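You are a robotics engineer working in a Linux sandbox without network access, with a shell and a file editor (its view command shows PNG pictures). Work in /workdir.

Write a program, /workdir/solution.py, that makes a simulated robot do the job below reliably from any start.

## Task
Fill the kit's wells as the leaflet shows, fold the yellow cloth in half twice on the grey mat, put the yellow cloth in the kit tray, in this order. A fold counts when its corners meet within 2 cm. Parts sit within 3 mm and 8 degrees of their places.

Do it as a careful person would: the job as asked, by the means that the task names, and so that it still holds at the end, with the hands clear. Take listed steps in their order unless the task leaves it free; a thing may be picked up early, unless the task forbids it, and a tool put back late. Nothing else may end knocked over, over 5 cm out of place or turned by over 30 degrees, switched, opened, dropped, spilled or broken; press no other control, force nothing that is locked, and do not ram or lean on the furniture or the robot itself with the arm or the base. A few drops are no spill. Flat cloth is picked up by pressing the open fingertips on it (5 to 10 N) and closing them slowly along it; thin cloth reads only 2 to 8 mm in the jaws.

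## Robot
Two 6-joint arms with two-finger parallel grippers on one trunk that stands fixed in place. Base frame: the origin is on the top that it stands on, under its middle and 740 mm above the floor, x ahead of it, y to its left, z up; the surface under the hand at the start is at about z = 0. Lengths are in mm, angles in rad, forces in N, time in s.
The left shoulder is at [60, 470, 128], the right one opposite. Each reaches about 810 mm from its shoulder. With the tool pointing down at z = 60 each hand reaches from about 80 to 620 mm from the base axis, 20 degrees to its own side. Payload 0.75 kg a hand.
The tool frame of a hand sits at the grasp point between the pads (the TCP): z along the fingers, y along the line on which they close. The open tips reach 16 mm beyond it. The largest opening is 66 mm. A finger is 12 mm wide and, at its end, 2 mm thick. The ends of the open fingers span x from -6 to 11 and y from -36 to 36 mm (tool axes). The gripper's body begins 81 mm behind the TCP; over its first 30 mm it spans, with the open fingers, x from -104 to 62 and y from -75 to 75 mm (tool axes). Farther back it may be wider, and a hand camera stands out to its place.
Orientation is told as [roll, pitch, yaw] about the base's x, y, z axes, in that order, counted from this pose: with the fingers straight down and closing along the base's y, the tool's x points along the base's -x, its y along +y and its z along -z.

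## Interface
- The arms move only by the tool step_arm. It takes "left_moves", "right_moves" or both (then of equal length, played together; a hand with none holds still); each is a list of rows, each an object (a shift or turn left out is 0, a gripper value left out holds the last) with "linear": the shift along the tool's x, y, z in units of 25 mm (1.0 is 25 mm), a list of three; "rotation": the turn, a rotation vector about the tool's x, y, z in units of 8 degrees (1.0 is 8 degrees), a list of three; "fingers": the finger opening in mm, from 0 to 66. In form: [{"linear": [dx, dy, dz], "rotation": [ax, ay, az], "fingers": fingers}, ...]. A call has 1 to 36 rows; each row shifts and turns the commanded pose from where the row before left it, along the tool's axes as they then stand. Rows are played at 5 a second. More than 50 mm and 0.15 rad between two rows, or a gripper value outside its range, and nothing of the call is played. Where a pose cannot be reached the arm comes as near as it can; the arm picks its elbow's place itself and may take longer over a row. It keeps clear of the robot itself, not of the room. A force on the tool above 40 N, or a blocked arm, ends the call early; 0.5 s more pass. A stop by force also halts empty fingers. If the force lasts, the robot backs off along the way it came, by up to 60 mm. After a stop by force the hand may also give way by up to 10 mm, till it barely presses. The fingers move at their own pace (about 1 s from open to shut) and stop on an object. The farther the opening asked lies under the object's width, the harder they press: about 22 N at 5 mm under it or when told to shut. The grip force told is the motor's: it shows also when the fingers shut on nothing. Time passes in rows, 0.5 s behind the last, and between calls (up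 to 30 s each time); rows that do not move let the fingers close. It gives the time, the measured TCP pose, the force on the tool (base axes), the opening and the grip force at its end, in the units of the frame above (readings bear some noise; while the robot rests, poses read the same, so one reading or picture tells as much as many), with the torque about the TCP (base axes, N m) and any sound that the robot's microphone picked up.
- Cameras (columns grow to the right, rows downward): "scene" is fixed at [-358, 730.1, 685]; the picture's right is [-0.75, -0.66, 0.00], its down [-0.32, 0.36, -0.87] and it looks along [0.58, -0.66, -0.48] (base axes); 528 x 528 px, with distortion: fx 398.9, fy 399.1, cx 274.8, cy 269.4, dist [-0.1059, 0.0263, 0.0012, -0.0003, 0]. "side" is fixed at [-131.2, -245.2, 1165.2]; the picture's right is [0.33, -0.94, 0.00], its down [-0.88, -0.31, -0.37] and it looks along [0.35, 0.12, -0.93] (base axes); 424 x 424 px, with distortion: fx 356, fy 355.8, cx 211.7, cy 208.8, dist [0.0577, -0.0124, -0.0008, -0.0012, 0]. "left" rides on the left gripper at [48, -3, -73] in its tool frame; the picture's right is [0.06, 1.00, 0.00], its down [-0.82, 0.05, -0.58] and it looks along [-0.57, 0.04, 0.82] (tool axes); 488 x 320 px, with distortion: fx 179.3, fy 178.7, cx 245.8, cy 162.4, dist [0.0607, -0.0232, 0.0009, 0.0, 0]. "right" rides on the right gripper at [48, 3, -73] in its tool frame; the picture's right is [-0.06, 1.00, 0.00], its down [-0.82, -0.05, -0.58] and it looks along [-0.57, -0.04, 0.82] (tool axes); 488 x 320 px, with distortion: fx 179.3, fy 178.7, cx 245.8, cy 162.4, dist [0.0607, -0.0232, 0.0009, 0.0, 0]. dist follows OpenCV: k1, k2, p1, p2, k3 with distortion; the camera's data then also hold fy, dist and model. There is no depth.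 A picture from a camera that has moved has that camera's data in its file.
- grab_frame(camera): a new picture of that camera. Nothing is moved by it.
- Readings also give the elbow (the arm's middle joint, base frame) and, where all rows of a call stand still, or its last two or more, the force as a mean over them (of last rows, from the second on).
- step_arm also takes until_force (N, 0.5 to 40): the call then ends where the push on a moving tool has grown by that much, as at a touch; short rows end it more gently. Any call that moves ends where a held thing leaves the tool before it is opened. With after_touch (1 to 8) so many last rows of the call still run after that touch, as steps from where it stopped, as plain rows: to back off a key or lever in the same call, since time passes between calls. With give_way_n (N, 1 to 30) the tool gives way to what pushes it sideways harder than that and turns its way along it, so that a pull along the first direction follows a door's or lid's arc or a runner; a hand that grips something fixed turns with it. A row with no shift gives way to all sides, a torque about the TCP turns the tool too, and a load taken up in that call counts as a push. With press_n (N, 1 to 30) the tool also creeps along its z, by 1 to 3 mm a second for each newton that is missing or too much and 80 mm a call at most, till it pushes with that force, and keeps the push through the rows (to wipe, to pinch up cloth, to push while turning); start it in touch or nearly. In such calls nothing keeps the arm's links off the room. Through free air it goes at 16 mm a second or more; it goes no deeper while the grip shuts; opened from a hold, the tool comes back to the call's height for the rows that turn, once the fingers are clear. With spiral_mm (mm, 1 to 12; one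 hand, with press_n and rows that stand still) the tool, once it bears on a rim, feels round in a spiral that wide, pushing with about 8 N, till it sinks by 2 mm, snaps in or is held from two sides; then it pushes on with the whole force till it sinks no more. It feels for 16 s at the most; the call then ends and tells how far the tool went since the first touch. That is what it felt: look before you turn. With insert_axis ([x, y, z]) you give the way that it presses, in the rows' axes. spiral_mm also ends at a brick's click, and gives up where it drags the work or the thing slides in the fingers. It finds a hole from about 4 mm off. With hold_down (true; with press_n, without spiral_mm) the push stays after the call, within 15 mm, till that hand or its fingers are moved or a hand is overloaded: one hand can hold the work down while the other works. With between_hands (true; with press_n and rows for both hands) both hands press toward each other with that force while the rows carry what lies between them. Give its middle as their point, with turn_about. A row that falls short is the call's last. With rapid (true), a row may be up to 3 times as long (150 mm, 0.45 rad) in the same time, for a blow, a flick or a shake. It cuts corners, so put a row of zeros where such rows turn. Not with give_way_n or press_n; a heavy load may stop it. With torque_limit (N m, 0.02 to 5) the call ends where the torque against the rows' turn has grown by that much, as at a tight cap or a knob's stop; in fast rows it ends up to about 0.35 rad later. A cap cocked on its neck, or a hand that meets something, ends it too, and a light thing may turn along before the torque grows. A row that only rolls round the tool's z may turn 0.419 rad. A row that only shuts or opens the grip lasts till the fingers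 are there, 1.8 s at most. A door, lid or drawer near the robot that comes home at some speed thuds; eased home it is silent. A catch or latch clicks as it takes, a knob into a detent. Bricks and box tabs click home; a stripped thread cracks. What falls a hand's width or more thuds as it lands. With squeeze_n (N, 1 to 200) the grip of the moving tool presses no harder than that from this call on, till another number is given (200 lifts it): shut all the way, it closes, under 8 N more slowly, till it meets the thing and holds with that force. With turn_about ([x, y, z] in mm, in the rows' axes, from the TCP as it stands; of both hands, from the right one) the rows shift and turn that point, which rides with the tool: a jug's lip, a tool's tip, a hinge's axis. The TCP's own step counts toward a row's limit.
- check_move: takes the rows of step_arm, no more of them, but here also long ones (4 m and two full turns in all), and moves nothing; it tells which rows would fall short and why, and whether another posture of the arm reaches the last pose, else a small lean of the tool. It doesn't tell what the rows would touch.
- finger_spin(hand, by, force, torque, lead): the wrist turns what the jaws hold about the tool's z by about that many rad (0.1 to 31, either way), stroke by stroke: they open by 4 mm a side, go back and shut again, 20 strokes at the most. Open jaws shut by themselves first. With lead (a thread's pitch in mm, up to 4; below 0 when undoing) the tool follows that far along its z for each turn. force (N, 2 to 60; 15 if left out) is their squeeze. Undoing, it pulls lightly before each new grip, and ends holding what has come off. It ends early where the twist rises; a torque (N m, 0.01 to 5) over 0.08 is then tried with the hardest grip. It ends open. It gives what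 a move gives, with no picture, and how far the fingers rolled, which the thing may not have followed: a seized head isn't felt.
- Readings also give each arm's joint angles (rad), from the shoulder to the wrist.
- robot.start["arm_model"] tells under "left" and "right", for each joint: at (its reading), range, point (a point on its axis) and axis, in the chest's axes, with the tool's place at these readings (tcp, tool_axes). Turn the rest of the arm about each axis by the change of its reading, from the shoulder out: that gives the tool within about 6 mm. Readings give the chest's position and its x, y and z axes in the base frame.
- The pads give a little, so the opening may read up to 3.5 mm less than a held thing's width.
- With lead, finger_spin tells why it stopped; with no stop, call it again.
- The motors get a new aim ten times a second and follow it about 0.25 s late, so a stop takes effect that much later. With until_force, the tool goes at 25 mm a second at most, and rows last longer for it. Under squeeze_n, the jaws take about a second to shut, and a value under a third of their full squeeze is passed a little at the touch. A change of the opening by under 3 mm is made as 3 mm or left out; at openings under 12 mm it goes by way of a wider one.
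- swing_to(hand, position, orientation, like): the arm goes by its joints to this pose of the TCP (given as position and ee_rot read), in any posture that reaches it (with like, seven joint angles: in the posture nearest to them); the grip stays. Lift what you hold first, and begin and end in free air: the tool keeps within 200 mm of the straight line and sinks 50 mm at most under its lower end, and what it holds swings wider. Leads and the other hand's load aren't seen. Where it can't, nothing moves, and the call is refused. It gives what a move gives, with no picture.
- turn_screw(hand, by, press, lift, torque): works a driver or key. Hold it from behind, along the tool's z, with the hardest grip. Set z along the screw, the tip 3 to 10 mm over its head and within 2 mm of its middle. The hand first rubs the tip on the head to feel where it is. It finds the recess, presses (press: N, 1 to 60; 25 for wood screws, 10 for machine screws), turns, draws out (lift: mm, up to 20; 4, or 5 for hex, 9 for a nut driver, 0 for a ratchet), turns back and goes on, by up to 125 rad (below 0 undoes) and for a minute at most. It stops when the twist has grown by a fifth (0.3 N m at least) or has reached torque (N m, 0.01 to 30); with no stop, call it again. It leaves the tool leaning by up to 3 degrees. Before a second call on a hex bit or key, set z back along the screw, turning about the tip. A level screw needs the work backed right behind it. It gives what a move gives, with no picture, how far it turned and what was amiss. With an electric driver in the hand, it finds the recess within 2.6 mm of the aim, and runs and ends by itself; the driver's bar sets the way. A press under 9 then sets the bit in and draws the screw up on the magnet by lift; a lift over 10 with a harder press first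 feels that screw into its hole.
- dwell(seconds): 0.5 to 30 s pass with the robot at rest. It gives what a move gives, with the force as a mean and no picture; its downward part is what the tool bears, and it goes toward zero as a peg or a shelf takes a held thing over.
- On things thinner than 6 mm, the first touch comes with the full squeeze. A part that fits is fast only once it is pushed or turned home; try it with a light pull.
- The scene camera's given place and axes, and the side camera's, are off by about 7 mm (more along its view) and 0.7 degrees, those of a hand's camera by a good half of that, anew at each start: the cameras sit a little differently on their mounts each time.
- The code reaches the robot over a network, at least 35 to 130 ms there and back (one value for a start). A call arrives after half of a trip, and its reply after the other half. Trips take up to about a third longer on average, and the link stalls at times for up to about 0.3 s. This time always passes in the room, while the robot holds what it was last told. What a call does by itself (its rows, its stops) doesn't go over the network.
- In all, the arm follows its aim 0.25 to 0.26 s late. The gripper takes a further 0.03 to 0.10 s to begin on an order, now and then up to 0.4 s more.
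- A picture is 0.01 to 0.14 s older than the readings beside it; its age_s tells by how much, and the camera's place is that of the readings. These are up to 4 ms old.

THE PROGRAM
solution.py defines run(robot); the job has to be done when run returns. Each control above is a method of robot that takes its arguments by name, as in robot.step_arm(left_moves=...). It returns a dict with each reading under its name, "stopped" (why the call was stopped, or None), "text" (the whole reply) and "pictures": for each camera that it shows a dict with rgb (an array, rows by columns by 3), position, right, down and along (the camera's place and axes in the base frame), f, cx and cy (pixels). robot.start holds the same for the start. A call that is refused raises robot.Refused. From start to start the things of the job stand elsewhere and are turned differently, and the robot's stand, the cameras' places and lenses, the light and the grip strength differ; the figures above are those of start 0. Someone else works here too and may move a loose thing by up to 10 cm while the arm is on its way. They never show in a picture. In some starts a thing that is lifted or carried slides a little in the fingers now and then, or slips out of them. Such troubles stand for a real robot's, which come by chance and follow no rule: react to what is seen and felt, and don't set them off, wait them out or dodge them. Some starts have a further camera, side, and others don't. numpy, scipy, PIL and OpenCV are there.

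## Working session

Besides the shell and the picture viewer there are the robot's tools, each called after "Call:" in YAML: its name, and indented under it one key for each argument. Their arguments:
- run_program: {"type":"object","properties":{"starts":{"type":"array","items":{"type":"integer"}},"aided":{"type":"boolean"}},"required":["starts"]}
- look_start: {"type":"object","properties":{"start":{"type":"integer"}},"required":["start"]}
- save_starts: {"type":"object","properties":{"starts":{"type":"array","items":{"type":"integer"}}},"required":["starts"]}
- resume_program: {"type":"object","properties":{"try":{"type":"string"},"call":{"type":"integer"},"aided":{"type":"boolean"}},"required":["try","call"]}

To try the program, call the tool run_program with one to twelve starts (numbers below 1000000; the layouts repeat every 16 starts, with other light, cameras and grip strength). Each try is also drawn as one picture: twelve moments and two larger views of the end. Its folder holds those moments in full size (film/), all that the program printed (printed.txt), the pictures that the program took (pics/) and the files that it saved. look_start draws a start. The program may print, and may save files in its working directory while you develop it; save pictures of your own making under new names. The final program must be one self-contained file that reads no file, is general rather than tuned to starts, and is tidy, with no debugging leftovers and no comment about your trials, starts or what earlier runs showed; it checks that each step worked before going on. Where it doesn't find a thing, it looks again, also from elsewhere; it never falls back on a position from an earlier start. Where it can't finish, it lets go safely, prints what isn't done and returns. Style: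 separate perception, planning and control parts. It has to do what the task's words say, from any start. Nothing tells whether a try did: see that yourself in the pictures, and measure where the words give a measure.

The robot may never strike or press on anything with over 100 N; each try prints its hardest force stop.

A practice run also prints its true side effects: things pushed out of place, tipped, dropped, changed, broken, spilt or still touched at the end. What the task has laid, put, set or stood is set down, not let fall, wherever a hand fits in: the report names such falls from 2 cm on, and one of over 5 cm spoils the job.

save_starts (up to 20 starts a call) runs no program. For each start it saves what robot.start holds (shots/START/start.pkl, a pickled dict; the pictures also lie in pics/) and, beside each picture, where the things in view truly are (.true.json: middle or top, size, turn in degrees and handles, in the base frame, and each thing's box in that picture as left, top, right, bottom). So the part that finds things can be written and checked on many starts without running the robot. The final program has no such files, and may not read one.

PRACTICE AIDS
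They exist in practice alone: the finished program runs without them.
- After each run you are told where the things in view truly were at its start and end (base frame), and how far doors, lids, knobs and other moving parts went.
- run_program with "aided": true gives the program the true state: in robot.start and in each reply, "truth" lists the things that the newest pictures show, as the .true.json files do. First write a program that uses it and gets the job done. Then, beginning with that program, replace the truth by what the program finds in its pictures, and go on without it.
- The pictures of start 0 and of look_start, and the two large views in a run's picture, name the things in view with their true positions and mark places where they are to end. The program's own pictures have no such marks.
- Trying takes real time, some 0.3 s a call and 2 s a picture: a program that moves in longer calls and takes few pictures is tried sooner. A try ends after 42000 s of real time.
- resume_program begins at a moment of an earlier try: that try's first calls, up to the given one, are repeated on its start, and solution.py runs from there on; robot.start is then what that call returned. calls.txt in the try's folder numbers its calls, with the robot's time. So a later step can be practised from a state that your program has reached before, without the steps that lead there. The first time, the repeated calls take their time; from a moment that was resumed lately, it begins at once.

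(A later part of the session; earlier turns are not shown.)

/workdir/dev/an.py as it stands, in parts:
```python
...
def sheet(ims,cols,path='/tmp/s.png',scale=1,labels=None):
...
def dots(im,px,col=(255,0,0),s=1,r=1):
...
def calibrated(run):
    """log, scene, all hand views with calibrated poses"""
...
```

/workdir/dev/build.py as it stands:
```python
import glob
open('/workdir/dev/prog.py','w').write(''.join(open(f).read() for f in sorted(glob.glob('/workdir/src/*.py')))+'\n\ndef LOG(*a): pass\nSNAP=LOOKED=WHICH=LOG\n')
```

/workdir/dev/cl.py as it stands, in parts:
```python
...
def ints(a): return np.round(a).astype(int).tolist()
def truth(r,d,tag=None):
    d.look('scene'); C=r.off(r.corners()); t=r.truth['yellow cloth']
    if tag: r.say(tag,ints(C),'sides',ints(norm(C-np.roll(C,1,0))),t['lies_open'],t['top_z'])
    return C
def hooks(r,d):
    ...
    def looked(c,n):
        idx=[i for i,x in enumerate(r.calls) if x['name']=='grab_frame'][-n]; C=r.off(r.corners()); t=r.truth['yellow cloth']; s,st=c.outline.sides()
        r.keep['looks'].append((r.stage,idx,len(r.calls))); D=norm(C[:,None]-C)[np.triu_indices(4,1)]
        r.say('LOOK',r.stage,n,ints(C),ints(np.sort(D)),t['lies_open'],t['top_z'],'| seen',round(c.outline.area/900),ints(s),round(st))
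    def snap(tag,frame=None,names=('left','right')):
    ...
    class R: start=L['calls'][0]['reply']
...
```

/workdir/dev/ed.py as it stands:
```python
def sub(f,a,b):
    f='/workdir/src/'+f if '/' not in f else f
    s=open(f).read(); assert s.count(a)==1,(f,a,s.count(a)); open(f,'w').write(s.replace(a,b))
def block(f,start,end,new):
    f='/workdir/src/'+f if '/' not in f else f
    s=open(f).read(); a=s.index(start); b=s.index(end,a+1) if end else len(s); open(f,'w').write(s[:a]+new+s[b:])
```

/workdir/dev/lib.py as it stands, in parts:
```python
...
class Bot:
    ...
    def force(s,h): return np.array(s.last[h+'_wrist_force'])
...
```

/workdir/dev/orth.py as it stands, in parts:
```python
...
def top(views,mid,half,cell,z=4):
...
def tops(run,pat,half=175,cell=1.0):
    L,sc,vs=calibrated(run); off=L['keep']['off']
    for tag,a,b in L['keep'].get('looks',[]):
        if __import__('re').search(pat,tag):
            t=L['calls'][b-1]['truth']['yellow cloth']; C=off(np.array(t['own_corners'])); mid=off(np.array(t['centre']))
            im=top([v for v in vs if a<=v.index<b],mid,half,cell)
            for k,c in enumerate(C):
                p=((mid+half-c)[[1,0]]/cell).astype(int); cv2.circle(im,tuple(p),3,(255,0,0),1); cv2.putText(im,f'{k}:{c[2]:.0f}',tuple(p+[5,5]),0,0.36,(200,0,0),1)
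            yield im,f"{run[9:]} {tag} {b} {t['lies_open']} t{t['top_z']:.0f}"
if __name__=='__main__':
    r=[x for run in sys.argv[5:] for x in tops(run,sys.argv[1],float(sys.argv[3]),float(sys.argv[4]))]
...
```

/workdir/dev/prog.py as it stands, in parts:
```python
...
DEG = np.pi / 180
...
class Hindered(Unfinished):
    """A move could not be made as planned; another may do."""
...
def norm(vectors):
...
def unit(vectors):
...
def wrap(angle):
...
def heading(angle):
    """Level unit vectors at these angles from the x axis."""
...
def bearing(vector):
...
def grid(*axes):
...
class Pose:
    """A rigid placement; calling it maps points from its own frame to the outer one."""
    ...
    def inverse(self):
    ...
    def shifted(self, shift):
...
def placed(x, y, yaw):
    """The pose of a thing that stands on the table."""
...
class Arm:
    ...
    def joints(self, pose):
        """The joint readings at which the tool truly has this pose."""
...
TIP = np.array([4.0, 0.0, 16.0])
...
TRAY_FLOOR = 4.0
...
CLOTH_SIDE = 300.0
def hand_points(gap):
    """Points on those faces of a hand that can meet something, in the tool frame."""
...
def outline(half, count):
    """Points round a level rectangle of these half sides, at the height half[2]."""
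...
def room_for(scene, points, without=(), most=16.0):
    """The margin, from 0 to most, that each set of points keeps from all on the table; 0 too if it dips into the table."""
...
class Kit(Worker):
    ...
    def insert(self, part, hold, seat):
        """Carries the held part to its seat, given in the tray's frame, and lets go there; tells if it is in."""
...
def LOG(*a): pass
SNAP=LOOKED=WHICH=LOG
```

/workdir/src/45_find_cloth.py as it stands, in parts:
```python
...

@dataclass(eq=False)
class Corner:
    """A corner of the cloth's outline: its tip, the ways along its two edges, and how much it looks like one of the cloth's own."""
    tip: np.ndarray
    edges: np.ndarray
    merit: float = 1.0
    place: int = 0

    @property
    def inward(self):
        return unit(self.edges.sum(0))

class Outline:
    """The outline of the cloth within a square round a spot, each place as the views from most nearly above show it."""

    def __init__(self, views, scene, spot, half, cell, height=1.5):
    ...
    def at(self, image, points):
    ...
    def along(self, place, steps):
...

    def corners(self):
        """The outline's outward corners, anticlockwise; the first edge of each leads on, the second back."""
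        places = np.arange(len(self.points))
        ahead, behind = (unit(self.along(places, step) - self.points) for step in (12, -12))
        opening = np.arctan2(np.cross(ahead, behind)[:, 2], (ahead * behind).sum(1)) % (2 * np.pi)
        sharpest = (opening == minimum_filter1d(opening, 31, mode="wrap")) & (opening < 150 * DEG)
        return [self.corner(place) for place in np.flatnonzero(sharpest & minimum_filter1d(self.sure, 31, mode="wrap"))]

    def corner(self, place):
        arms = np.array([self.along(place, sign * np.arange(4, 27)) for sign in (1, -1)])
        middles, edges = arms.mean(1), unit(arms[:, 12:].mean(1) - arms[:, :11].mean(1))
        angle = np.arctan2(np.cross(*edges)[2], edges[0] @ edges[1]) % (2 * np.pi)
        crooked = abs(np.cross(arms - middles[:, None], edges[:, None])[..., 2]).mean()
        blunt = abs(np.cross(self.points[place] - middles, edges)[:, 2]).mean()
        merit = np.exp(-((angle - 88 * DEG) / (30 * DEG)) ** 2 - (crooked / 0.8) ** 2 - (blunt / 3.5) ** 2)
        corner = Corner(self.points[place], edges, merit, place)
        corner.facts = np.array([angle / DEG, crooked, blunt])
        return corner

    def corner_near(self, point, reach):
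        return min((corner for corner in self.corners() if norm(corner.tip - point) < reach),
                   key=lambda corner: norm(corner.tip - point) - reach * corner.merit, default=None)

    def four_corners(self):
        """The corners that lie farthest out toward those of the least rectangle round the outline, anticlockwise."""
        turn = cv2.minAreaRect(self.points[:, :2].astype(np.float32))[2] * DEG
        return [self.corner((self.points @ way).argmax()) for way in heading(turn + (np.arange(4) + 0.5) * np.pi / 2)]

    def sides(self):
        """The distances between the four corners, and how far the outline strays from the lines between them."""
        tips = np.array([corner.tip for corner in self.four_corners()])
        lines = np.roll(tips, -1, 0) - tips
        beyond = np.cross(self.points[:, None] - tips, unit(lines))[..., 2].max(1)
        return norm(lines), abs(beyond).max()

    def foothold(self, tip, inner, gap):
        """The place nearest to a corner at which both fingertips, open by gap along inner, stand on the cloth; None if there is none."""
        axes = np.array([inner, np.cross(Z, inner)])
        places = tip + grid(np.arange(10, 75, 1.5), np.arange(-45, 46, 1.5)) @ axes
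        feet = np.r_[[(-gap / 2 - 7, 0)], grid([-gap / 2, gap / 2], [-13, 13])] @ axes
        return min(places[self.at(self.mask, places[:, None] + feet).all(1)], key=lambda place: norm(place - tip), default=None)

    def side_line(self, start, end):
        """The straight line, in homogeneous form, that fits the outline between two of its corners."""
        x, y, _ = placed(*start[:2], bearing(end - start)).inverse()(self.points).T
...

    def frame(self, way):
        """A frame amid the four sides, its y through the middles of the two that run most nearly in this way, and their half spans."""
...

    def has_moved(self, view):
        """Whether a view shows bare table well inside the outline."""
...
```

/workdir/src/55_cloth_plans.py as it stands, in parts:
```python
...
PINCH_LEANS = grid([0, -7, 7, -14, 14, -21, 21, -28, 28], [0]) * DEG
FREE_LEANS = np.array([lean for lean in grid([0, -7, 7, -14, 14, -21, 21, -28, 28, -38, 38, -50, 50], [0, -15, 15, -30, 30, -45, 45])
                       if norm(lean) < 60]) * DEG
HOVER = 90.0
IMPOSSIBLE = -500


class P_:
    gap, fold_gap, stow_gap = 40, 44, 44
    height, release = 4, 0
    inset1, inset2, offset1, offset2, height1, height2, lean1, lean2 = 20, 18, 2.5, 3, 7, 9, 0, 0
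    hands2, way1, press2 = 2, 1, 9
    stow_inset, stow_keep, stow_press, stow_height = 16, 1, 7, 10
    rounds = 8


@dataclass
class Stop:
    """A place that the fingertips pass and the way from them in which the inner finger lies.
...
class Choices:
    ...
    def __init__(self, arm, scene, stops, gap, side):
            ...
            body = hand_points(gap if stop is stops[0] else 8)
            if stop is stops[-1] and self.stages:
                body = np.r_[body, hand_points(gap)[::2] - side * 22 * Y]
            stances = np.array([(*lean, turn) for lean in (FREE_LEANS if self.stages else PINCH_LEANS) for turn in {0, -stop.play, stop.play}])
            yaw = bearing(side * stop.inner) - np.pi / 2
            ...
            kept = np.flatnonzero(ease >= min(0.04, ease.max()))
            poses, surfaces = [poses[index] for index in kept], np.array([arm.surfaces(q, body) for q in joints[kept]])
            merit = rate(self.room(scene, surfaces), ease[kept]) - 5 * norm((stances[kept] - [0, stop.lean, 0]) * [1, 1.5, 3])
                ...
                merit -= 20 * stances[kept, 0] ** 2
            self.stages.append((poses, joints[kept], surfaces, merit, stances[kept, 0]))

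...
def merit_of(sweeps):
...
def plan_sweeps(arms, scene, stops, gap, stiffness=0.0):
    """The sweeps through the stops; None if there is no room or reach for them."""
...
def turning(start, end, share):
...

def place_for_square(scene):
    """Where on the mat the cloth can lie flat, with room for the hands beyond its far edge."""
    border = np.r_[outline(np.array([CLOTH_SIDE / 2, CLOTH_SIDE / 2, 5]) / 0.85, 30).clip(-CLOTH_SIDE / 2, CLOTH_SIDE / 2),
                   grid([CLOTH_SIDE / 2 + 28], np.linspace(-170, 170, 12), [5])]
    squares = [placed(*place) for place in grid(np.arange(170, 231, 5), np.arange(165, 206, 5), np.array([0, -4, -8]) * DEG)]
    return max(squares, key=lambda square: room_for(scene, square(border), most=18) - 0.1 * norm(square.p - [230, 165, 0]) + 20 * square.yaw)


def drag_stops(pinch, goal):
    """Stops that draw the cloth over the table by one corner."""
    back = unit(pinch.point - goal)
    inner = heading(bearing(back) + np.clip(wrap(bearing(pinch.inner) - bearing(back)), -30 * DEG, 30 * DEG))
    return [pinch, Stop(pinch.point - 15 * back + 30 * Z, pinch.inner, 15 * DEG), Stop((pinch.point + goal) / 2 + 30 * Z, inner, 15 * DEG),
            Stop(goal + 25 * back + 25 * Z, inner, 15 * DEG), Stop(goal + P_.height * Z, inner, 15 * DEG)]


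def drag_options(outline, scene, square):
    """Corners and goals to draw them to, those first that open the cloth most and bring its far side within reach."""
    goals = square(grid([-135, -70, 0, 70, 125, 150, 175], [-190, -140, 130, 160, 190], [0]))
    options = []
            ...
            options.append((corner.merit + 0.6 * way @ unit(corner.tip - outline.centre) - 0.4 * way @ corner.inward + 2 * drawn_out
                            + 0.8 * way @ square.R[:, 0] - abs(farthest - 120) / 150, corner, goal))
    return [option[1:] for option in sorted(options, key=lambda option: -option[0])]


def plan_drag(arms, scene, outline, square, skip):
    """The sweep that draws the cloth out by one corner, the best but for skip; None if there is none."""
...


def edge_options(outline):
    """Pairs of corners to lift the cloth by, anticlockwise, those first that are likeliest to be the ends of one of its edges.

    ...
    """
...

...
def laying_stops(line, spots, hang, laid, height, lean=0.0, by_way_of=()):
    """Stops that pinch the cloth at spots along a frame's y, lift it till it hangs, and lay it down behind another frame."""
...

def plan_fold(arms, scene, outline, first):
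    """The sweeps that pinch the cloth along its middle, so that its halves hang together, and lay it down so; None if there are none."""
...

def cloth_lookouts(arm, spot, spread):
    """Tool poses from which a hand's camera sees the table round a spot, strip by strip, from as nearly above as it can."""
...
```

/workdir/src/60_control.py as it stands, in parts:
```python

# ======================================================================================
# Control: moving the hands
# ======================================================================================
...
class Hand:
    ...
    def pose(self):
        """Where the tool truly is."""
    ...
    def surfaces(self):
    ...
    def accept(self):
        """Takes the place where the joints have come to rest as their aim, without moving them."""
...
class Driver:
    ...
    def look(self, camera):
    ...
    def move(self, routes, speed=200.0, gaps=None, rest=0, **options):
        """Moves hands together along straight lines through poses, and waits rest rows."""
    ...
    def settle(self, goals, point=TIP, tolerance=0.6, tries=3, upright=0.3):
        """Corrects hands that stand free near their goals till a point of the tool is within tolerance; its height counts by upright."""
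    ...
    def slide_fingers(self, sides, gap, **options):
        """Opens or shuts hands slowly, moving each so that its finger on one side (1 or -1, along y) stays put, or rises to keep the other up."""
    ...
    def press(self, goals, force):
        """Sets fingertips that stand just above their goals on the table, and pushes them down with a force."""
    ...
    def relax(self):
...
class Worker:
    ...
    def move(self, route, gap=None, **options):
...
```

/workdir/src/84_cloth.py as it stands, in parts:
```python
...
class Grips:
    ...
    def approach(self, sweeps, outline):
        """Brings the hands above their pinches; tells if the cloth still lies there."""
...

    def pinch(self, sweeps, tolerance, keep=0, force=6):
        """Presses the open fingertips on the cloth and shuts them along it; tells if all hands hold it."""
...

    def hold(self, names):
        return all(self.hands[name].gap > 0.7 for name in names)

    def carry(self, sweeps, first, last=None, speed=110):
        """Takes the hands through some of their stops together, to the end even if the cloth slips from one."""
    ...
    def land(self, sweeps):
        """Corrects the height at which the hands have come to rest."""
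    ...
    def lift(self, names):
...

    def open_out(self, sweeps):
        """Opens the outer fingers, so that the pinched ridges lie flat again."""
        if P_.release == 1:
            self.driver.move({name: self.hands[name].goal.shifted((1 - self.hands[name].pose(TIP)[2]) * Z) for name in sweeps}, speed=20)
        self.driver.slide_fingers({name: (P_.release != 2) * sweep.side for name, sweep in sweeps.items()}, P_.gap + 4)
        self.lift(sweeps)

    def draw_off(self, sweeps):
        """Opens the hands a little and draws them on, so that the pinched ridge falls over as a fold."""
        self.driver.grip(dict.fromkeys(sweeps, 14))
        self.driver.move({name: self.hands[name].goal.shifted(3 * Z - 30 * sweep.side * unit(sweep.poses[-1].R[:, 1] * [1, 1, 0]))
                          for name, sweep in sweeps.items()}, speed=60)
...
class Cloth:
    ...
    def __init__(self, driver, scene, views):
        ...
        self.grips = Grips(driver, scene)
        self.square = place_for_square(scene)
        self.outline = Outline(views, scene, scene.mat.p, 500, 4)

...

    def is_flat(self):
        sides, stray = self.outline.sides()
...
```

```bash
cd /workdir; python3 - <<'E'
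import sys; sys.path.insert(0,'/workdir/dev')
from ed import *
f='45_find_cloth.py'
block(f,"    def sides(self):","    def foothold",'')
block(f,"    def frame(self, way):","    def has_moved",'''    def quad(self, way):
        """The points in which the lines of the four sides meet, anticlockwise, the first side running most nearly in this way."""
        tips = np.array([corner.tip for corner in self.four_corners()])
        lines = np.array([self.side_line(*ends) for ends in zip(tips, np.roll(tips, -1, 0))])
        meets = np.cross(np.roll(lines, 1, 0), lines)
        tips = np.nan_to_num(meets / (meets[:, 2:] + 1e-9)) * [1, 1, 0]
        return np.roll(tips, -(unit(np.roll(tips, -1, 0) - tips) @ way).argmax(), 0)

    def shape(self, way, depth=np.inf):
        """The lengths of the quad's sides, how far its first and last corner are from square, and how far the outline strays from it within a depth of these."""
        tips = self.quad(way)
        sides = np.roll(tips, -1, 0) - tips
        beyond = np.cross(self.points[:, None] - tips, unit(sides))[..., 2]
        stray = abs(beyond.max(1))[-beyond[:, 3] < depth].max(initial=0)
        return norm(sides), np.arcsin(abs(unit(sides[[0, 2]]) @ unit(sides[3])).max()), stray

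''')
f='55_cloth_plans.py'
block(f,"FREE_LEANS =","HOVER",'''FREE_LEANS = np.r_[grid([0, -7, 7, -14, 14, -21, 21, -28, 28, -38, 38, -50, 50], [0]), grid([0, -14, 14, -28, 28, -42, 42], [-18, 18]),
                   grid([0, -20, 20, -38, 38], [-38, 38])] * DEG
''')
block(f,"class P_:","@dataclass",'''class P_:
    gap, fold_gap, stow_gap = 40, 44, 44
    height = 6
    inset1, inset2, offset1, offset2, height1, height2, lean1, lean2 = 20, 18, 2.5, 3, 7, 9, 0, 0
    hands2, press2 = 2, 9
    stow_inset, stow_keep, stow_press, stow_height = 16, 1, 7, 10
    rounds = 12


''')
sub(f,"np.array([arm.surfaces(q, body) for q in joints[kept]])","np.float32([arm.surfaces(q, body) for q in joints[kept]])")
sub(f,"            self.stages.append((poses, joints[kept], surfaces, merit, stances[kept, 0]))","""            good = np.argsort(-merit)[:40]
            self.stages.append(([poses[index] for index in good], joints[kept][good], surfaces[good], merit[good], stances[kept, 0][good]))""")
sub(f,"""            if stop is stops[-1] and self.stages:
                body = np.r_[body, hand_points(gap)[::2] - side * 22 * Y]
""","""            if stop is stops[-1] and self.stages:
                body = np.r_[body, hand_points(RELEASE_GAP)[::2] - side * DRAW_OFF * Y]
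""")
sub(f,"HOVER = 90.0\n","HOVER = 90.0\nRELEASE_GAP, DRAW_OFF = 14.0, 24.0\n")
block(f,"def place_for_square","def drag_options",'''def place_for_square(scene):
    """Where on the mat the cloth can be spread, with room for the hands beyond its far edge."""
    border = np.r_[outline(np.array([CLOTH_SIDE / 2, CLOTH_SIDE / 2, 5]) / 0.85, 30).clip(-CLOTH_SIDE / 2, CLOTH_SIDE / 2),
                   grid([CLOTH_SIDE / 2 + 6], np.linspace(-170, 170, 12), [5])]
    squares = [placed(*place) for place in grid(np.arange(170, 251, 5), np.arange(165, 206, 5), np.array([0, -4, -8]) * DEG)]
    return max(squares, key=lambda square: room_for(scene, square(border), most=18) - 0.1 * norm(square.p - [250, 165, 0]) + 20 * square.yaw)


def drag_stops(pinch, goal):
    """Stops that draw the cloth over the table by one corner, and come back a little so that the corner is laid out."""
    back = unit(pinch.point - goal)
    inner = heading(bearing(back) + np.clip(wrap(bearing(pinch.inner) - bearing(back)), -30 * DEG, 30 * DEG))
    return [pinch, Stop(pinch.point - 15 * back + 35 * Z, pinch.inner), Stop((pinch.point + goal) / 2 + 35 * Z, inner, 15 * DEG),
            Stop(goal - 10 * back + 35 * Z, inner), Stop(goal + 25 * back + P_.height * Z, inner)]


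''')
sub(f,"goals = square(grid([-135, -70, 0, 70, 125, 150, 175], [-190, -140, 130, 160, 190], [0]))","goals = square(grid([-155, -90, -20, 50, 105, 130, 155], [-190, -140, 130, 160, 190], [0]))")
sub(f,"abs(farthest - 120) / 150","abs(farthest - 100) / 150")
block(f,"def edge_options","# ======================================================================================\n# Planning: folding",'''def edge_options(outline, creased):
    """Pairs of corners to lift the cloth by, anticlockwise, those first that are likeliest to be the ends of one of its edges.

    Each comes with whether that is sure, which it isn't near the creased places.
    """
    corners, options = outline.corners(), []
    merits = {corner: corner.merit * all(norm((corner.tip - place)[:2]) > 70 for place in creased) for corner in corners}
    for first, second in itertools.permutations(corners, 2):
        arc, chord = (second.place - first.place) % len(outline.points), norm(second.tip - first.tip)
        if arc <= len(outline.points) / 2 and 225 < chord < 345:
            passed = max([c.merit for c in corners if 0 < (c.place - first.place) % len(outline.points) < arc], default=0)
            bow = abs(np.cross(outline.along(first.place, np.arange(arc)) - first.tip, unit(second.tip - first.tip))[:, 2]).max()
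            straight, whole = np.exp(-(bow / 30) ** 2), np.exp(-((arc - CLOTH_SIDE) / 25) ** 2)
            sure = min(merits[first], merits[second]) > 0.2 and bow < 13 and whole > 0.5
            far = unit(second.tip - first.tip)[1]
            options.append((merits[first] + merits[second] + straight + whole - 0.5 * passed + sure * (3 + far), first, second, sure))
    return [option[1:] for option in sorted(options, key=lambda option: -option[0])]


def spread_stops(pinches, square, way):
    """Stops that lift the cloth till it hangs from both hands, and lay it out along the square's x (way 1) or against it (-1).

    The held edge ends tucked in.  Against x there is room only for the part that touches down first.
    """
    ends = np.array([pinches[name].point for name in ("right", "left")])
    across, half, stops = unit(ends[1] - ends[0]), norm(ends[1] - ends[0]) / 2, {}
    inner = np.sign(pinches["left"].inner @ np.cross(across, Z)) * square.R[:, 0]
    path = ([(-175, 300), (-160, 240), (-10, 105), (63, 25), (103, P_.height)] if way > 0 else
            [(125, 300), (118, 238), (75, 222), (-35, 105), (-95, 14)])
    for name, side in (("right", -1), ("left", 1)):
        pinch, shift = pinches[name], -10 * (way < 0)
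        halfway = (ends.mean(0) + square([path[0][0], shift, 0])) / 2 + side * (half - 3) * turning(across, square.R[:, 1], 0.5)
        stops[name] = [pinch, Stop(pinch.point - side * 3 * across + 70 * Z, pinch.inner, 20 * DEG),
                       Stop(halfway + 220 * Z, turning(pinch.inner, inner, 0.5), 20 * DEG)]
        stops[name] += [Stop(square([x, side * half + shift, z]), inner) for x, z in path]
    return stops


def plan_spread(arms, scene, outline, square, first, second, sure):
    """The sweeps that spread the cloth by a pair of corners, and whether it should then lie flat; None if there are none."""
    inner = np.cross(Z, unit(second.tip - first.tip))
    points = [outline.foothold(corner.tip, inner, P_.gap) for corner in (first, second)]
    if any(point is None for point in points) or norm(points[0] - points[1]) < 190:
        return None
    for way, names in ((1 if sure else -1, ("right", "left")), (-1, ("left", "right"))):
        pinches = {name: Stop(point, inner) for name, point in zip(names, points)}
        sweeps = unit(pinches["left"].point - pinches["right"].point) @ square.R[:, 1] > -0.2 and plan_sweeps(
            arms, scene, spread_stops(pinches, square, way), P_.gap)
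        if sweeps:
            LOG("SPREAD", way, sure, round(merit_of(sweeps)), names, [(c.tip[:2], WHICH(c)) for c in (first, second)])
            return sweeps, way > 0
    return None


def plan_slide(arms, scene, outline, square, first, second):
    """The sweep with which a fingertip draws one end of an edge toward where both hands can lift that edge; None if there is none."""
    tips = np.array([first.tip, second.tip])
    goals = min(square([[(85, -147, 0), (85, 147, 0)], [(-125, 137, 0), (-125, -157, 0)]]), key=lambda goals: norm(goals - tips).sum())
    inner, chord = np.cross(Z, unit(tips[1] - tips[0])), norm(tips[1] - tips[0])
    for end in np.argsort(-norm(goals - tips) * np.where(goals[:, 1] < square.p[1], 3, 1)):
        tip, other = tips[end], tips[1 - end]
        shift = other + max(chord, norm(goals[end] - other)) * unit(goals[end] - other) - tip
        point = tip + 64 * inner + 30 * unit(other - tip)
        if norm(shift) > 20 and outline.at(outline.mask, point):
            shift *= min(140 / norm(shift), 1)
            for name, yaw in itertools.product(arms, (0, np.pi / 2)):
                sweeps = plan_sweeps(arms, scene, {name: [Stop(place, heading(yaw)) for place in (point, point + shift)]}, 0, 20)
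                if sweeps:
                    LOG("SLIDE", name, tip, shift, WHICH((first, second)[end]))
                    return sweeps
    return None


def opening_moves(arms, scene, outline, square, creased):
    """Ways to open the cloth further, the best first: each as its kind and its sweeps."""
    for first, second, sure in edge_options(outline, creased)[:5] if outline.area > 0.4 * CLOTH_SIDE ** 2 else ():
        spread = plan_spread(arms, scene, outline, square, first, second, sure)
        if spread:
            yield "spread" if spread[1] else "shake", spread[0]
        slide = sure and plan_slide(arms, scene, outline, square, first, second)
        if slide:
            yield "slide", slide
    for corner, goal in drag_options(outline, scene, square)[:60]:
        point = outline.foothold(corner.tip, corner.inward, P_.gap)
        for name in arms if point is not None else ():
            sweeps = plan_sweeps(arms, scene, {name: drag_stops(Stop(point, corner.inward, 15 * DEG), goal)}, P_.gap)
            if sweeps:
                LOG("DRAG", name, corner.tip, goal, WHICH(corner))
                yield "drag", sweeps


''')
block(f,"def plan_drag(","def edge_options",'')
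block(f,"def plan_fold(","def cloth_lookouts",'''def line_across(start, end):
    """A frame midway between two points with its y toward the second, and half their distance."""
    return placed(*(start + end)[:2] / 2, bearing(np.cross(end - start, Z))), norm(end - start) / 2


def plan_fold(arms, scene, outline, first):
    """The sweeps that pinch the cloth along its middle, so that its halves hang together, and lay it down so; None if there are none.

    The first middle is measured from the near edge, as the far one lies tucked in.
    """
    tips = outline.quad(X if first else Y)
    starts, sides = tips[[0, 3]], tips[[1, 2]] - tips[[0, 3]]
    if first:
        line, half = line_across(*starts + (148 - P_.offset1) * unit(sides))
        spots = {"right": P_.inset1 - half, "left": half - P_.inset1}
        places = [placed(x, y, 0) for x in (265, 250, 235) for y in (80, 95)]
    else:
        line, half = line_across(*starts + sides / 2 - P_.offset2 * unit(sides))
        spots = {"right": half - P_.inset2, "left": P_.inset2 - half} if P_.hands2 == 2 else {"right": 0}
        places = [placed(x, y, np.pi / 2) for x in (205, 190, 220) for y in (85, 100)]
    for laid in places:
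        stops = laying_stops(line, spots, (CLOTH_SIDE - P_.fold_gap) / 2, laid, *((P_.height1, P_.lean1) if first else (P_.height2, P_.lean2)))
        sweeps = plan_sweeps(arms, scene, stops, P_.fold_gap, 20)
        if sweeps:
            LOG("FOLD", laid.p, round(merit_of(sweeps)), {n: np.round(s.poses[0].R[:, 2] * 100) for n, s in sweeps.items()})
            return sweeps
    return None


def plan_stow(arms, scene, outline, laid=None):
    """The sweep that lifts the folded cloth by its thick edge and lays it in the tray's bay."""
    edge, _ = line_across(*outline.quad(Y)[1:3])
    over = () if laid else scene.tray([[40, 225, 245], [0, 110, 245], [-32, -70, 200]])
    laid = laid or scene.tray * placed(-32, 62, np.pi / 2).shifted(TRAY_FLOOR * Z)
    stops = laying_stops(edge * Pose(-P_.stow_inset * X), {"right": 0}, 122, laid, P_.stow_height, 0, over)
    return plan_sweeps(arms, scene, stops, P_.stow_gap, 20)


''')
f='84_cloth.py'
block(f,"    def pinch(self","    def hold(",'''    def set_down(self, sweeps, tolerance, force):
        """Presses the fingertips on the cloth."""
        above = {name: sweep.poses[0].shifted(12 * Z) for name, sweep in sweeps.items()}
        self.driver.move({name: pose.shifted(20 * Z) for name, pose in above.items()}, speed=120)
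        for name in sweeps:
            self.hands[name].accept()
        if self.driver.move(above, speed=50):
            raise Hindered("a hand met something")
        self.driver.settle(above, tolerance=tolerance, tries=4, upright=0)
        self.driver.press({name: sweep.poses[0] for name, sweep in sweeps.items()}, force)

    def pinch(self, sweeps, tolerance=2.0, keep=0, force=6):
        """Presses the open fingertips on the cloth and shuts them along it; gives the least thickness that a hand then holds."""
        self.set_down(sweeps, tolerance, force)
        touched = {name: sweep.poses[0].inverse()(self.hands[name].pose(TIP)) - TIP for name, sweep in sweeps.items()}
        self.driver.slide_fingers({name: keep * sweep.side for name, sweep in sweeps.items()}, 0)
        self.driver.relax()
        LOG("pinched", *[f"{name[0]} {touched[name] * [1, -sweep.side, -1]} {round(self.hands[name].force[2])}N gap {self.hands[name].gap}" for name, sweep in sweeps.items()])
        return min(self.hands[name].gap for name in sweeps)

    def slide(self, sweeps):
        """Draws the cloth along under the shut fingertips."""
        self.set_down(sweeps, 3.0, 6)
        self.driver.move({name: sweep.poses[1] for name, sweep in sweeps.items()}, speed=50)
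        LOG("slid", [(self.hands[name].pose(TIP), self.hands[name].force) for name in sweeps])
        self.driver.relax()
        self.lift(sweeps)

''')
block(f,"    def hold(","    def carry(",'')
block(f,"    def open_out(","    def draw_off(",'''    def open_out(self, sweeps):
        """Opens the outer fingers, so that the pinched ridges lie flat again."""
        self.driver.slide_fingers({name: sweep.side for name, sweep in sweeps.items()}, P_.gap + 4)
        self.lift(sweeps)

''')
sub(f,"dict.fromkeys(sweeps, 14)","dict.fromkeys(sweeps, RELEASE_GAP)")
sub(f,"3 * Z - 30 * sweep.side","3 * Z - DRAW_OFF * sweep.side")
block(f,"    def is_flat(self):",None,'''    def is_spread(self):
        """Whether the cloth lies flat and square, but for the tuck in its far edge."""
        (right, _, left, near), skew, stray = self.outline.shape(X, 210)
        return 282 < near < 312 and (left + right) / 2 > 250 and min(left, right) > 235 and skew < 5 * DEG and stray < 8

    def take(self, sweeps, least=0.7, *manner):
        """Pinches the cloth; tells if all hands hold it at least so thick, and else leaves them clear of it."""
        if not (sweeps and self.grips.approach(sweeps, self.outline)):
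            return False
        if self.grips.pinch(sweeps, *manner) > least:
            return True
        LOG("MISSED")
        self.driver.slide_fingers(dict.fromkeys(sweeps, 0), P_.gap + 4)
        self.grips.lift(sweeps)
        return False

    def open_further(self, kind, sweeps):
        """Makes one of the opening moves; tells if it could."""
        if kind == "slide":
            if not self.grips.approach(sweeps, self.outline):
                return False
            self.grips.slide(sweeps)
            return True
        if not self.take(sweeps):
            return False
        self.grips.carry(sweeps, 1, 4, speed=150)
        SNAP("open hang", self.square, tuple(sweeps))
        self.grips.carry(sweeps, 4)
        self.grips.land(sweeps)
        self.creased = [sweep.poses[-1](TIP) for sweep in sweeps.values() if kind != "drag"]
        (self.grips.draw_off if kind == "spread" else self.grips.open_out)(sweeps)
        return True

    def flatten(self):
        """Draws the cloth out by one corner, then spreads it by two, till it lies flat."""
        failures = slides = 0
        for _ in range(P_.rounds):
            moves = (move for move in opening_moves(self.arms, self.scene, self.outline, self.square, self.creased) if move[0] != "slide" or slides < 3)
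            kind, sweeps = next(itertools.islice(moves, failures // 2, None), (None, None))
            try:
                done = sweeps and self.open_further(kind, sweeps)
            except Hindered as reason:
                LOG("HINDERED", reason)
                self.driver.relax()
                self.grips.lift(sweeps)
                done = False
            failures, slides = 0 if done else failures + 1, slides + 1 if kind == "slide" else 0
            self.look(self.square.p - 15 * X, 150)
            if kind == "spread" and done and self.is_spread():
                return True
        return False

    def lay(self, sweeps, tag, *manner):
        if not self.take(sweeps, *manner):
            return False
        SNAP(tag + " pinch", placed(0, 0, 0), tuple(sweeps))
        self.grips.carry(sweeps, 1, -3, speed=100)
        SNAP(tag + " hang", placed(0, 0, 0), tuple(sweeps))
        self.grips.carry(sweeps, -3, speed=100)
        self.grips.land(sweeps)
        SNAP(tag + " land", placed(0, 0, 0), tuple(sweeps))
        self.grips.draw_off(sweeps)
        self.creased = []
        return True

    def fold(self, first):
        sweeps = plan_fold(self.arms, self.scene, self.outline, first)
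        done = self.lay(sweeps, f"fold{2 - first}", *((0.7, 0.8, 0, 6) if first else (3.4, 0.8, 0, P_.press2)))
        self.look(np.array([200, 80 if first else 30, 0]) if done else self.outline.centre, 90)
        return done
''')
sub(f,"        self.square = place_for_square(scene)\n","        self.square, self.creased = place_for_square(scene), []\n")
f='60_control.py'
sub(f,"/ 4.5)","/ 5.5)")
f='/workdir/dev/cl.py'
sub(f,"s,st=c.outline.sides()","s,sk,st=c.outline.shape(X,210)")
sub(f,"ints(s),round(st))","ints(s),round(sk/DEG),round(st),'MB',__import__('resource').getrusage(0).ru_maxrss//1024)")
E
python3 dev/build.py; cat > dev/plans.py <<'E'
import sys; sys.path.insert(0,'/workdir/dev')
from an import *
import time,resource
# usage: plans.py index RUN... : what flatten would plan at the given look of each run
P.LOG=lambda *a: print('   ',*[str(x).replace('array','') for x in a])
def looks(run):
    L,sc,vs=calibrated(run); off=L['keep']['off']
    for tag,a,b in L['keep']['looks']: yield tag,[v for v in vs if a<=v.index<b],off(np.array(L['calls'][b-1]['truth']['yellow cloth']['own_corners'])),sc,L['keep']['arms']
if __name__=='__main__':
  for run in sys.argv[2:]:
    ls=list(looks(run))
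    for k in map(int,sys.argv[1].split(',')):
        if k>=len(ls): continue
        tag,vs,C,sc,arms=ls[k]; sq=place_for_square(sc); o=Outline(vs,sc,sq.p,400,2); t=time.time()
        def which(c):
            d=norm((C-c.tip)[:,:2]); return f'c{d.argmin()}@{d.min():.0f} m{c.merit:.2f}'
        s,sk,st=o.shape(X,210)
        P.WHICH=which; print(run[4:],k,round(o.area/900),sq.p[:2],s.round(),round(sk/DEG,1),round(st,1),[(which(a),which(b),s) for a,b,s in edge_options(o,[])[:1]])
        next(opening_moves(arms,sc,o,sq,[]),None)
        print('    t',round(time.time()-t,1),'MB',resource.getrusage(0).ru_maxrss//1024)
E
python3 dev/plans.py 0,1,2,3 024_start45 024_start46 024_start50 024_start55 2>&1 | cut -c1-190
```

```text
start45 0 24 [245. 170.] [202.  82. 156. 206.] 27.2 65.2 []
    DRAG left [231.9 157.9   0. ] [400. 300.   0.] c3@3 m0.84
    t 1.1 MB 317
start45 1 58 [245. 170.] [263. 205. 326. 154.] 22.9 72.5 [('c3@2 m0.87', 'c0@12 m0.77', np.False_)]
    SPREAD -1 False -38 ('right', 'left') [(([321.7,  50.6]), 'c2@82 m0.49'), (([411.8, 327.7]), 'c3@2 m0.87')]
    t 2.6 MB 317
start45 2 56 [245. 170.] [151. 292. 202. 287.] 11.1 15.0 [('c1@3 m0.81', 'c0@4 m0.92', np.True_)]
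    SPREAD 1 True -43 ('right', 'left') [(([226. , -48.6]), 'c1@3 m0.81'), (([320.4, 225.2]), 'c0@4 m0.92')]
    t 2.8 MB 317
start45 3 86 [245. 170.] [264. 293. 266. 288.] 0.8 4.0 [('c0@3 m0.72', 'c3@4 m0.84', np.True_)]
    SLIDE left [ 72.9 308.5   0. ] [  22.  -138.3    0. ] c3@4 m0.84
    t 0.3 MB 317
start46 0 27 [240. 165.] [187.  93. 203. 190.] 20.8 42.7 [('c2@43 m0.40', 'c3@4 m0.81', np.False_)]
    DRAG left [230.6 148.7   0. ] [395. 295.   0.] c3@4 m0.81
    t 1.1 MB 402
start46 1 77 [240. 165.] [296. 298. 301. 183.] 24.1 9.9 [('c2@2 m0.85', 'c3@4 m0.75', np.True_)]
    SLIDE left [418.7  53.9   0. ] [-93.7 -35.9   0. ] c2@2 m0.85
    t 0.2 MB 402
start46 2 60 [240. 165.] [192. 283. 264. 194.] 14.4 21.5 [('c3@26 m0.83', 'c0@5 m0.46', np.False_)]
    SPREAD -1 False -34 ('right', 'left') [(([303.2,  21.1]), 'c2@4 m0.37'), (([342. , 290.6]), 'c3@26 m0.83')]
    t 2.5 MB 402
start46 3 41 [240. 165.] [104. 279. 160. 300.] 19.0 17.7 [('c1@3 m0.80', 'c0@5 m0.83', np.True_)]
    SPREAD 1 True -46 ('right', 'left') [(([255.8, -18.1]), 'c1@3 m0.80'), (([287.4, 257.9]), 'c0@5 m0.83')]
    t 2.3 MB 402
start50 0 23 [220. 165.] [217. 188.  71. 151.] 30.4 56.6 []
    DRAG left [272.9 183.6   0. ] [375. 295.   0.] c3@3 m0.90
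    t 0.9 MB 402
start50 1 52 [220. 165.] [202. 256. 257. 137.] 14.7 25.4 [('c3@55 m0.00', 'c0@9 m0.55', np.False_)]
    DRAG left [201.   89.1   0. ] [270. -25.   0.] c1@2 m0.70
    t 1.8 MB 402
start50 2 67 [220. 165.] [192. 289. 241. 285.] 9.0 18.3 [('c3@41 m0.73', 'c2@3 m0.80', np.False_)]
    SPREAD -1 False -66 ('left', 'right') [(([108.8, 348.3]), 'c3@41 m0.73'), (([67.1, 86. ]), 'c2@3 m0.80')]
    t 2.3 MB 402
start50 3 69 [220. 165.] [212. 299. 226. 275.] 6.9 19.0 [('c3@43 m0.82', 'c2@2 m0.87', np.False_)]
    SPREAD -1 False -47 ('left', 'right') [(([105.7, 348.4]), 'c3@43 m0.82'), (([104.7,  51.5]), 'c2@74 m0.14')]
    t 2.4 MB 402
start55 0 27 [250. 165.] [170. 109. 170. 216.] 28.2 22.8 []
    DRAG left [285.2 181.8   0. ] [405. 295.   0.] c3@4 m0.91
    t 0.8 MB 402
start55 1 62 [250. 165.] [271. 326. 316. 100.] 25.5 19.9 [('c1@42 m0.16', 'c2@3 m0.76', np.False_)]
    DRAG left [182.6 124.    0. ] [160. -25.   0.] c1@2 m0.47
    t 1.1 MB 402
start55 2 82 [250. 165.] [299. 296. 273. 238.] 18.7 14.7 [('c1@7 m0.39', 'c2@5 m0.77', np.True_)]
    SLIDE left [162.  -94.9   0. ] [-25.9  94.2   0. ] c1@7 m0.39
    t 0.2 MB 402
start55 3 57 [250. 165.] [155. 246. 238. 300.] 15.4 28.6 [('c1@5 m0.70', 'c2@3 m0.90', np.False_)]
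    SPREAD -1 False -34 ('right', 'left') [(([266.8,   2.6]), 'c1@5 m0.70'), (([340.7, 233.9]), 'c2@3 m0.90')]
    t 2.1 MB 402
```

```bash
cd /workdir; cat > dev/opts.py <<'E'
from plans import *
for spec in sys.argv[1:]:
    run,ks=spec.split(':'); ls=list(looks(run))
    for k in map(int,ks.split(',')):
        tag,vs,C,sc,arms=ls[k]; sq=place_for_square(sc); o=Outline(vs,sc,sq.p,400,2)
        def which(c):
            d=norm((C-c.tip)[:,:2]); return f'c{d.argmin()}@{d.min():.0f} m{c.merit:.2f}'
        print(run,k,round(o.sure.mean(),2),[(which(c),c.tip[:2].round().tolist()) for c in o.corners() if c.merit>.05])
        for a,b,s in edge_options(o,[])[:4]:
            arc=(b.place-a.place)%len(o.points); bow=abs(np.cross(o.along(a.place,np.arange(arc))-a.tip,unit(b.tip-a.tip))[:,2]).max()
            print('    ',which(a),which(b),s,'arc',arc,'bow',round(bow))
E
cd dev; python3 opts.py 024_start50:1,2 024_start55:1 024_start51:1,3 024_start48:1 024_start52:1 | cut -c1-250
```

```text
024_start50 1 1.0 [('c2@76 m0.39', [367.0, 91.0]), ('c3@96 m0.08', [434.0, 270.0]), ('c0@9 m0.55', [162.0, 243.0]), ('c1@43 m0.10', [171.0, 117.0]), ('c1@2 m0.70', [201.0, 89.0])]
     c3@55 m0.00 c0@9 m0.55 False arc 310 bow 47
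     c2@76 m0.39 c3@3 m0.05 False arc 300 bow 58
     c3@3 m0.05 c0@9 m0.55 False arc 254 bow 18
     c2@76 m0.39 c3@25 m0.00 False arc 328 bow 76
024_start50 2 1.0 [('c1@3 m0.74', [242.0, 13.0]), ('c3@41 m0.73', [109.0, 348.0]), ('c2@3 m0.80', [67.0, 86.0])]
     c3@41 m0.73 c2@3 m0.80 False arc 271 bow 9
     c3@41 m0.73 c2@59 m0.05 False arc 335 bow 46
024_start55 1 1.0 [('c2@3 m0.76', [407.0, 50.0]), ('c3@13 m0.11', [414.0, 338.0]), ('c1@42 m0.16', [151.0, 150.0]), ('c1@2 m0.47', [183.0, 124.0])]
     c1@42 m0.16 c2@3 m0.76 False arc 305 bow 15
     c2@3 m0.76 c3@13 m0.11 False arc 304 bow 28
     c2@3 m0.76 c3@17 m0.02 False arc 279 bow 15
     c1@2 m0.47 c2@3 m0.76 False arc 263 bow 26
024_start51 1 1.0 [('c2@4 m0.90', [432.0, 69.0]), ('c3@39 m0.22', [442.0, 321.0]), ('c0@20 m0.29', [159.0, 253.0]), ('c1@3 m0.49', [209.0, 95.0])]
     c2@4 m0.90 c3@39 m0.22 False arc 257 bow 8
     c1@49 m0.02 c2@4 m0.90 False arc 287 bow 23
     c2@4 m0.90 c3@14 m0.02 False arc 305 bow 42
     c3@39 m0.22 c0@20 m0.29 False arc 312 bow 34
024_start51 3 1.0 [('c1@61 m0.08', [185.0, -18.0]), ('c2@3 m0.67', [363.0, 23.0]), ('c0@27 m0.59', [110.0, 232.0])]
     c2@3 m0.67 c3@9 m0.04 False arc 300 bow 24
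     c2@3 m0.67 c3@16 m0.03 False arc 277 bow 11
     c0@27 m0.59 c1@61 m0.08 False arc 306 bow 46
     c1@33 m0.00 c2@3 m0.67 False arc 287 bow 51
024_start48 1 1.0 [('c2@2 m0.78', [408.0, 81.0]), ('c3@2 m0.71', [422.0, 372.0]), ('c0@0 m0.19', [149.0, 289.0]), ('c1@3 m0.82', [121.0, 120.0])]
     c2@2 m0.78 c3@2 m0.71 True arc 296 bow 12
     c1@3 m0.82 c2@2 m0.78 True arc 293 bow 4
     c3@2 m0.71 c0@0 m0.19 False arc 292 bow 11
     c0@0 m0.19 c2@2 m0.78 False arc 468 bow 149
024_start52 1 1.0 [('c2@3 m0.71', [417.0, 106.0]), ('c3@2 m0.80', [418.0, 396.0]), ('c0@20 m0.53', [150.0, 314.0]), ('c1@2 m0.69', [128.0, 132.0])]
     c2@3 m0.71 c3@2 m0.80 True arc 294 bow 11
     c1@2 m0.69 c2@3 m0.71 True arc 294 bow 4
     c3@2 m0.80 c0@20 m0.53 False arc 291 bow 19
     c0@20 m0.53 c2@3 m0.71 False arc 480 bow 157
```

```bash
cd /workdir/dev; cat > outl.py <<'E'
from plans import *
from orth import top
ims=[];lab=[]
for spec in sys.argv[2:]:
    run,ks=spec.split(':'); ls=list(looks(run))
    for k in map(int,ks.split(',')):
        tag,vs,C,sc,arms=ls[k]; o=Outline(vs,sc,np.array([230,165,0]),400,2); mid=o.centre; H=225
        im=top(vs,mid,H,1.0,1.5); px=lambda p:(mid+H-p)[...,[1,0]]
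        dots(im,px(o.points[::3]),(255,0,0),1,.7)
        for c in o.corners():
            if c.merit>.02: cv2.putText(im,f'{c.merit:.1f}',tuple(px(c.tip).astype(int)),0,.45,(0,0,255),1)
        dots(im,px(C),(0,120,0),1,2.5); ims.append(im); lab.append(f'{run[4:]} {k} {tag}')
sheet(ims,int(sys.argv[1]),labels=lab)
E
python3 outl.py 3 024_start50:2 024_start55:1 024_start51:3
```

```text
(no output)
```

View /tmp/s.png

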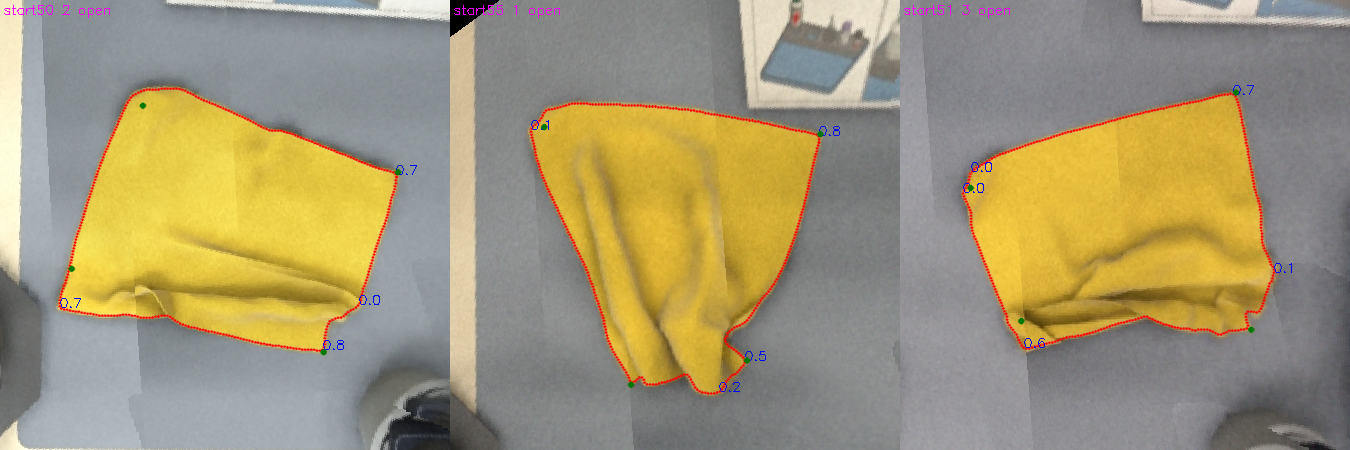

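```bash
cd /workdir; python3 - <<'E'
import sys; sys.path.insert(0,'/workdir/dev')
from ed import *
f='45_find_cloth.py'
block(f,"    def corners(self):","    def side_line",'''    def corners(self):
        """The outline's outward corners, anticlockwise: the sharp ones, and those whose tip is tucked in."""
        places, found = np.arange(len(self.points)), []
        for step, corner_at in ((12, self.sharp_corner), (40, self.blunt_corner)):
            ahead, behind = (unit(self.along(places, sign * step) - self.points) for sign in (1, -1))
            opening = np.arctan2(np.cross(ahead, behind)[:, 2], (ahead * behind).sum(1)) % (2 * np.pi)
            sharpest = (opening == minimum_filter1d(opening, 7 + 2 * step, mode="wrap")) & (opening < 150 * DEG)
            found += map(corner_at, np.flatnonzero(sharpest & minimum_filter1d(self.sure, 31, mode="wrap")))
        kept = []
        for corner in sorted(found, key=lambda corner: -corner.merit):
            if all(norm(self.points[corner.place] - self.points[other.place]) > 28 for other in kept):
                kept.append(corner)
        return sorted(kept, key=lambda corner: corner.place)

    def arms_at(self, place, first, last):
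        """The outline's two stretches on either side of a place: their middles and ways, the angle between them and how crooked they are."""
        arms = np.array([self.along(place, sign * np.arange(first, last)) for sign in (1, -1)])
        half = (last - first) // 2
        middles, ways = arms.mean(1), unit(arms[:, half:].mean(1) - arms[:, :half].mean(1))
        angle = np.arctan2(np.cross(*ways)[2], ways[0] @ ways[1]) % (2 * np.pi)
        return middles, ways, angle, abs(np.cross(arms - middles[:, None], ways[:, None])[..., 2]).mean()

    def sharp_corner(self, place):
        middles, ways, angle, crooked = self.arms_at(place, 4, 27)
        blunt = abs(np.cross(self.points[place] - middles, ways)[:, 2]).mean()
        merit = np.exp(-((angle - 88 * DEG) / (30 * DEG)) ** 2 - (crooked / 0.8) ** 2 - (blunt / 3.5) ** 2)
        return Corner(self.points[place], unit(ways.sum(0)), merit, place)

    def blunt_corner(self, place):
        middles, ways, angle, crooked = self.arms_at(place, 30, 90)
        if abs(angle - 88 * DEG) > 45 * DEG:
            return self.sharp_corner(place)
        tip = middles[0] + ways[0] * np.cross(middles[1] - middles[0], ways[1])[2] / np.sin(angle)
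        merit = 0.6 * np.exp(-((angle - 85 * DEG) / (30 * DEG)) ** 2 - (crooked / 2) ** 2 - (norm(self.points - tip).min() / 25) ** 2)
        return Corner(tip, unit(ways.sum(0)), merit, place) if merit > 0.1 else self.sharp_corner(place)

    def edge(self, first, second):
        """The outline from one corner on to another."""
        return np.r_[[first.tip], self.along(first.place, np.arange(30, (second.place - first.place) % len(self.points) - 29)), [second.tip]]

''')
block(f,"@dataclass(eq=False)","class Outline",'''@dataclass(eq=False)
class Corner:
    """A corner of the cloth's outline: its tip, the way into it, how much it looks like one of the cloth's own, and its place on the outline."""
    tip: np.ndarray
    inward: np.ndarray
    merit: float
    place: int


''')
sub(f,"        tips = np.array([corner.tip for corner in self.four_corners()])\n        lines","""        turn = cv2.minAreaRect(self.points[:, :2].astype(np.float32))[2] * DEG
        tips = self.points[(self.points @ heading(turn + (np.arange(4) + 0.5) * np.pi / 2).T).argmax(0)]
        lines""")
s=open('/workdir/src/'+f).read(); print('foothold' in s)
sub(f,"    def side_line",'''    def foothold(self, tip, inner, gap):
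        """The place nearest to a corner at which both fingertips, open by gap along inner, stand on the cloth; None if there is none."""
        axes = np.array([inner, np.cross(Z, inner)])
        steps = grid(np.arange(10, 75, 1.5), np.arange(-54, 55, 1.5))
        feet = np.r_[[(-gap / 2 - 7, 0)], grid([-gap / 2, gap / 2], [-13, 13])] @ axes
        steps = steps[self.at(self.mask, tip + steps[:, None] @ axes + feet).all(1)]
        return tip + steps[(abs(steps) @ [2.5, 1]).argmin()] @ axes if len(steps) else None

    def side_line''') if 'def foothold' not in s else None
f='55_cloth_plans.py'
block(f,"    for first, second in itertools.permutations(corners, 2):","def spread_stops",'''    for first, second in itertools.permutations(corners, 2):
        edge, way = outline.edge(first, second), unit(second.tip - first.tip)
        if len(edge) <= len(outline.points) / 2 and 225 < norm(second.tip - first.tip) < 345:
            passed = max([c.merit for c in corners if 0 < (c.place - first.place) % len(outline.points) < len(edge) + 30], default=0)
            bow = abs(np.cross(edge - first.tip, way)[:, 2]).max()
            straight, whole = np.exp(-(bow / 30) ** 2), np.exp(-((norm(np.diff(edge, axis=0)).sum() - CLOTH_SIDE) / 30) ** 2)
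            sure = min(merits[first], merits[second]) > 0.15 and bow < 24 and whole > 0.5
            options.append((merits[first] + merits[second] + straight + whole - 0.5 * passed + sure * (3 + way[1]), first, second, sure))
    return [option[1:] for option in sorted(options, key=lambda option: -option[0])]


''')
block(f,"    for first, second, sure in edge_options(outline, creased)[:5]","    for corner, goal in drag_options",'''    edges = edge_options(outline, creased)[:5] if outline.area > 0.4 * CLOTH_SIDE ** 2 else []
    for sure in (True, False):
        pairs = [edge[:2] for edge in edges if edge[2] == sure]
        yield from filter(None, (plan_spread(arms, scene, outline, square, *pair, sure) for pair in pairs))
        yield from filter(None, (plan_slide(arms, scene, outline, square, *pair) for pair in pairs if sure))
''')
sub(f,'return sweeps, way > 0','return "spread" if way > 0 else "shake", sweeps')
sub(f,'''WHICH((first, second)[end]))
                    return sweeps''','''WHICH((first, second)[end]))
                    return "slide", sweeps''')
E
grep -n "def " src/45_find_cloth.py
```

```text
False
19:    def __init__(self, views, scene, spot, half, cell, height=1.5):
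45:    def evened(contour):
53:    def at(self, image, points):
57:    def along(self, place, steps):
60:    def corners(self):
74:    def arms_at(self, place, first, last):
82:    def sharp_corner(self, place):
88:    def blunt_corner(self, place):
96:    def edge(self, first, second):
100:    def foothold(self, tip, inner, gap):
108:    def side_line(self, start, end):
115:    def quad(self, way):
124:    def shape(self, way, depth=np.inf):
132:    def has_moved(self, view):
```

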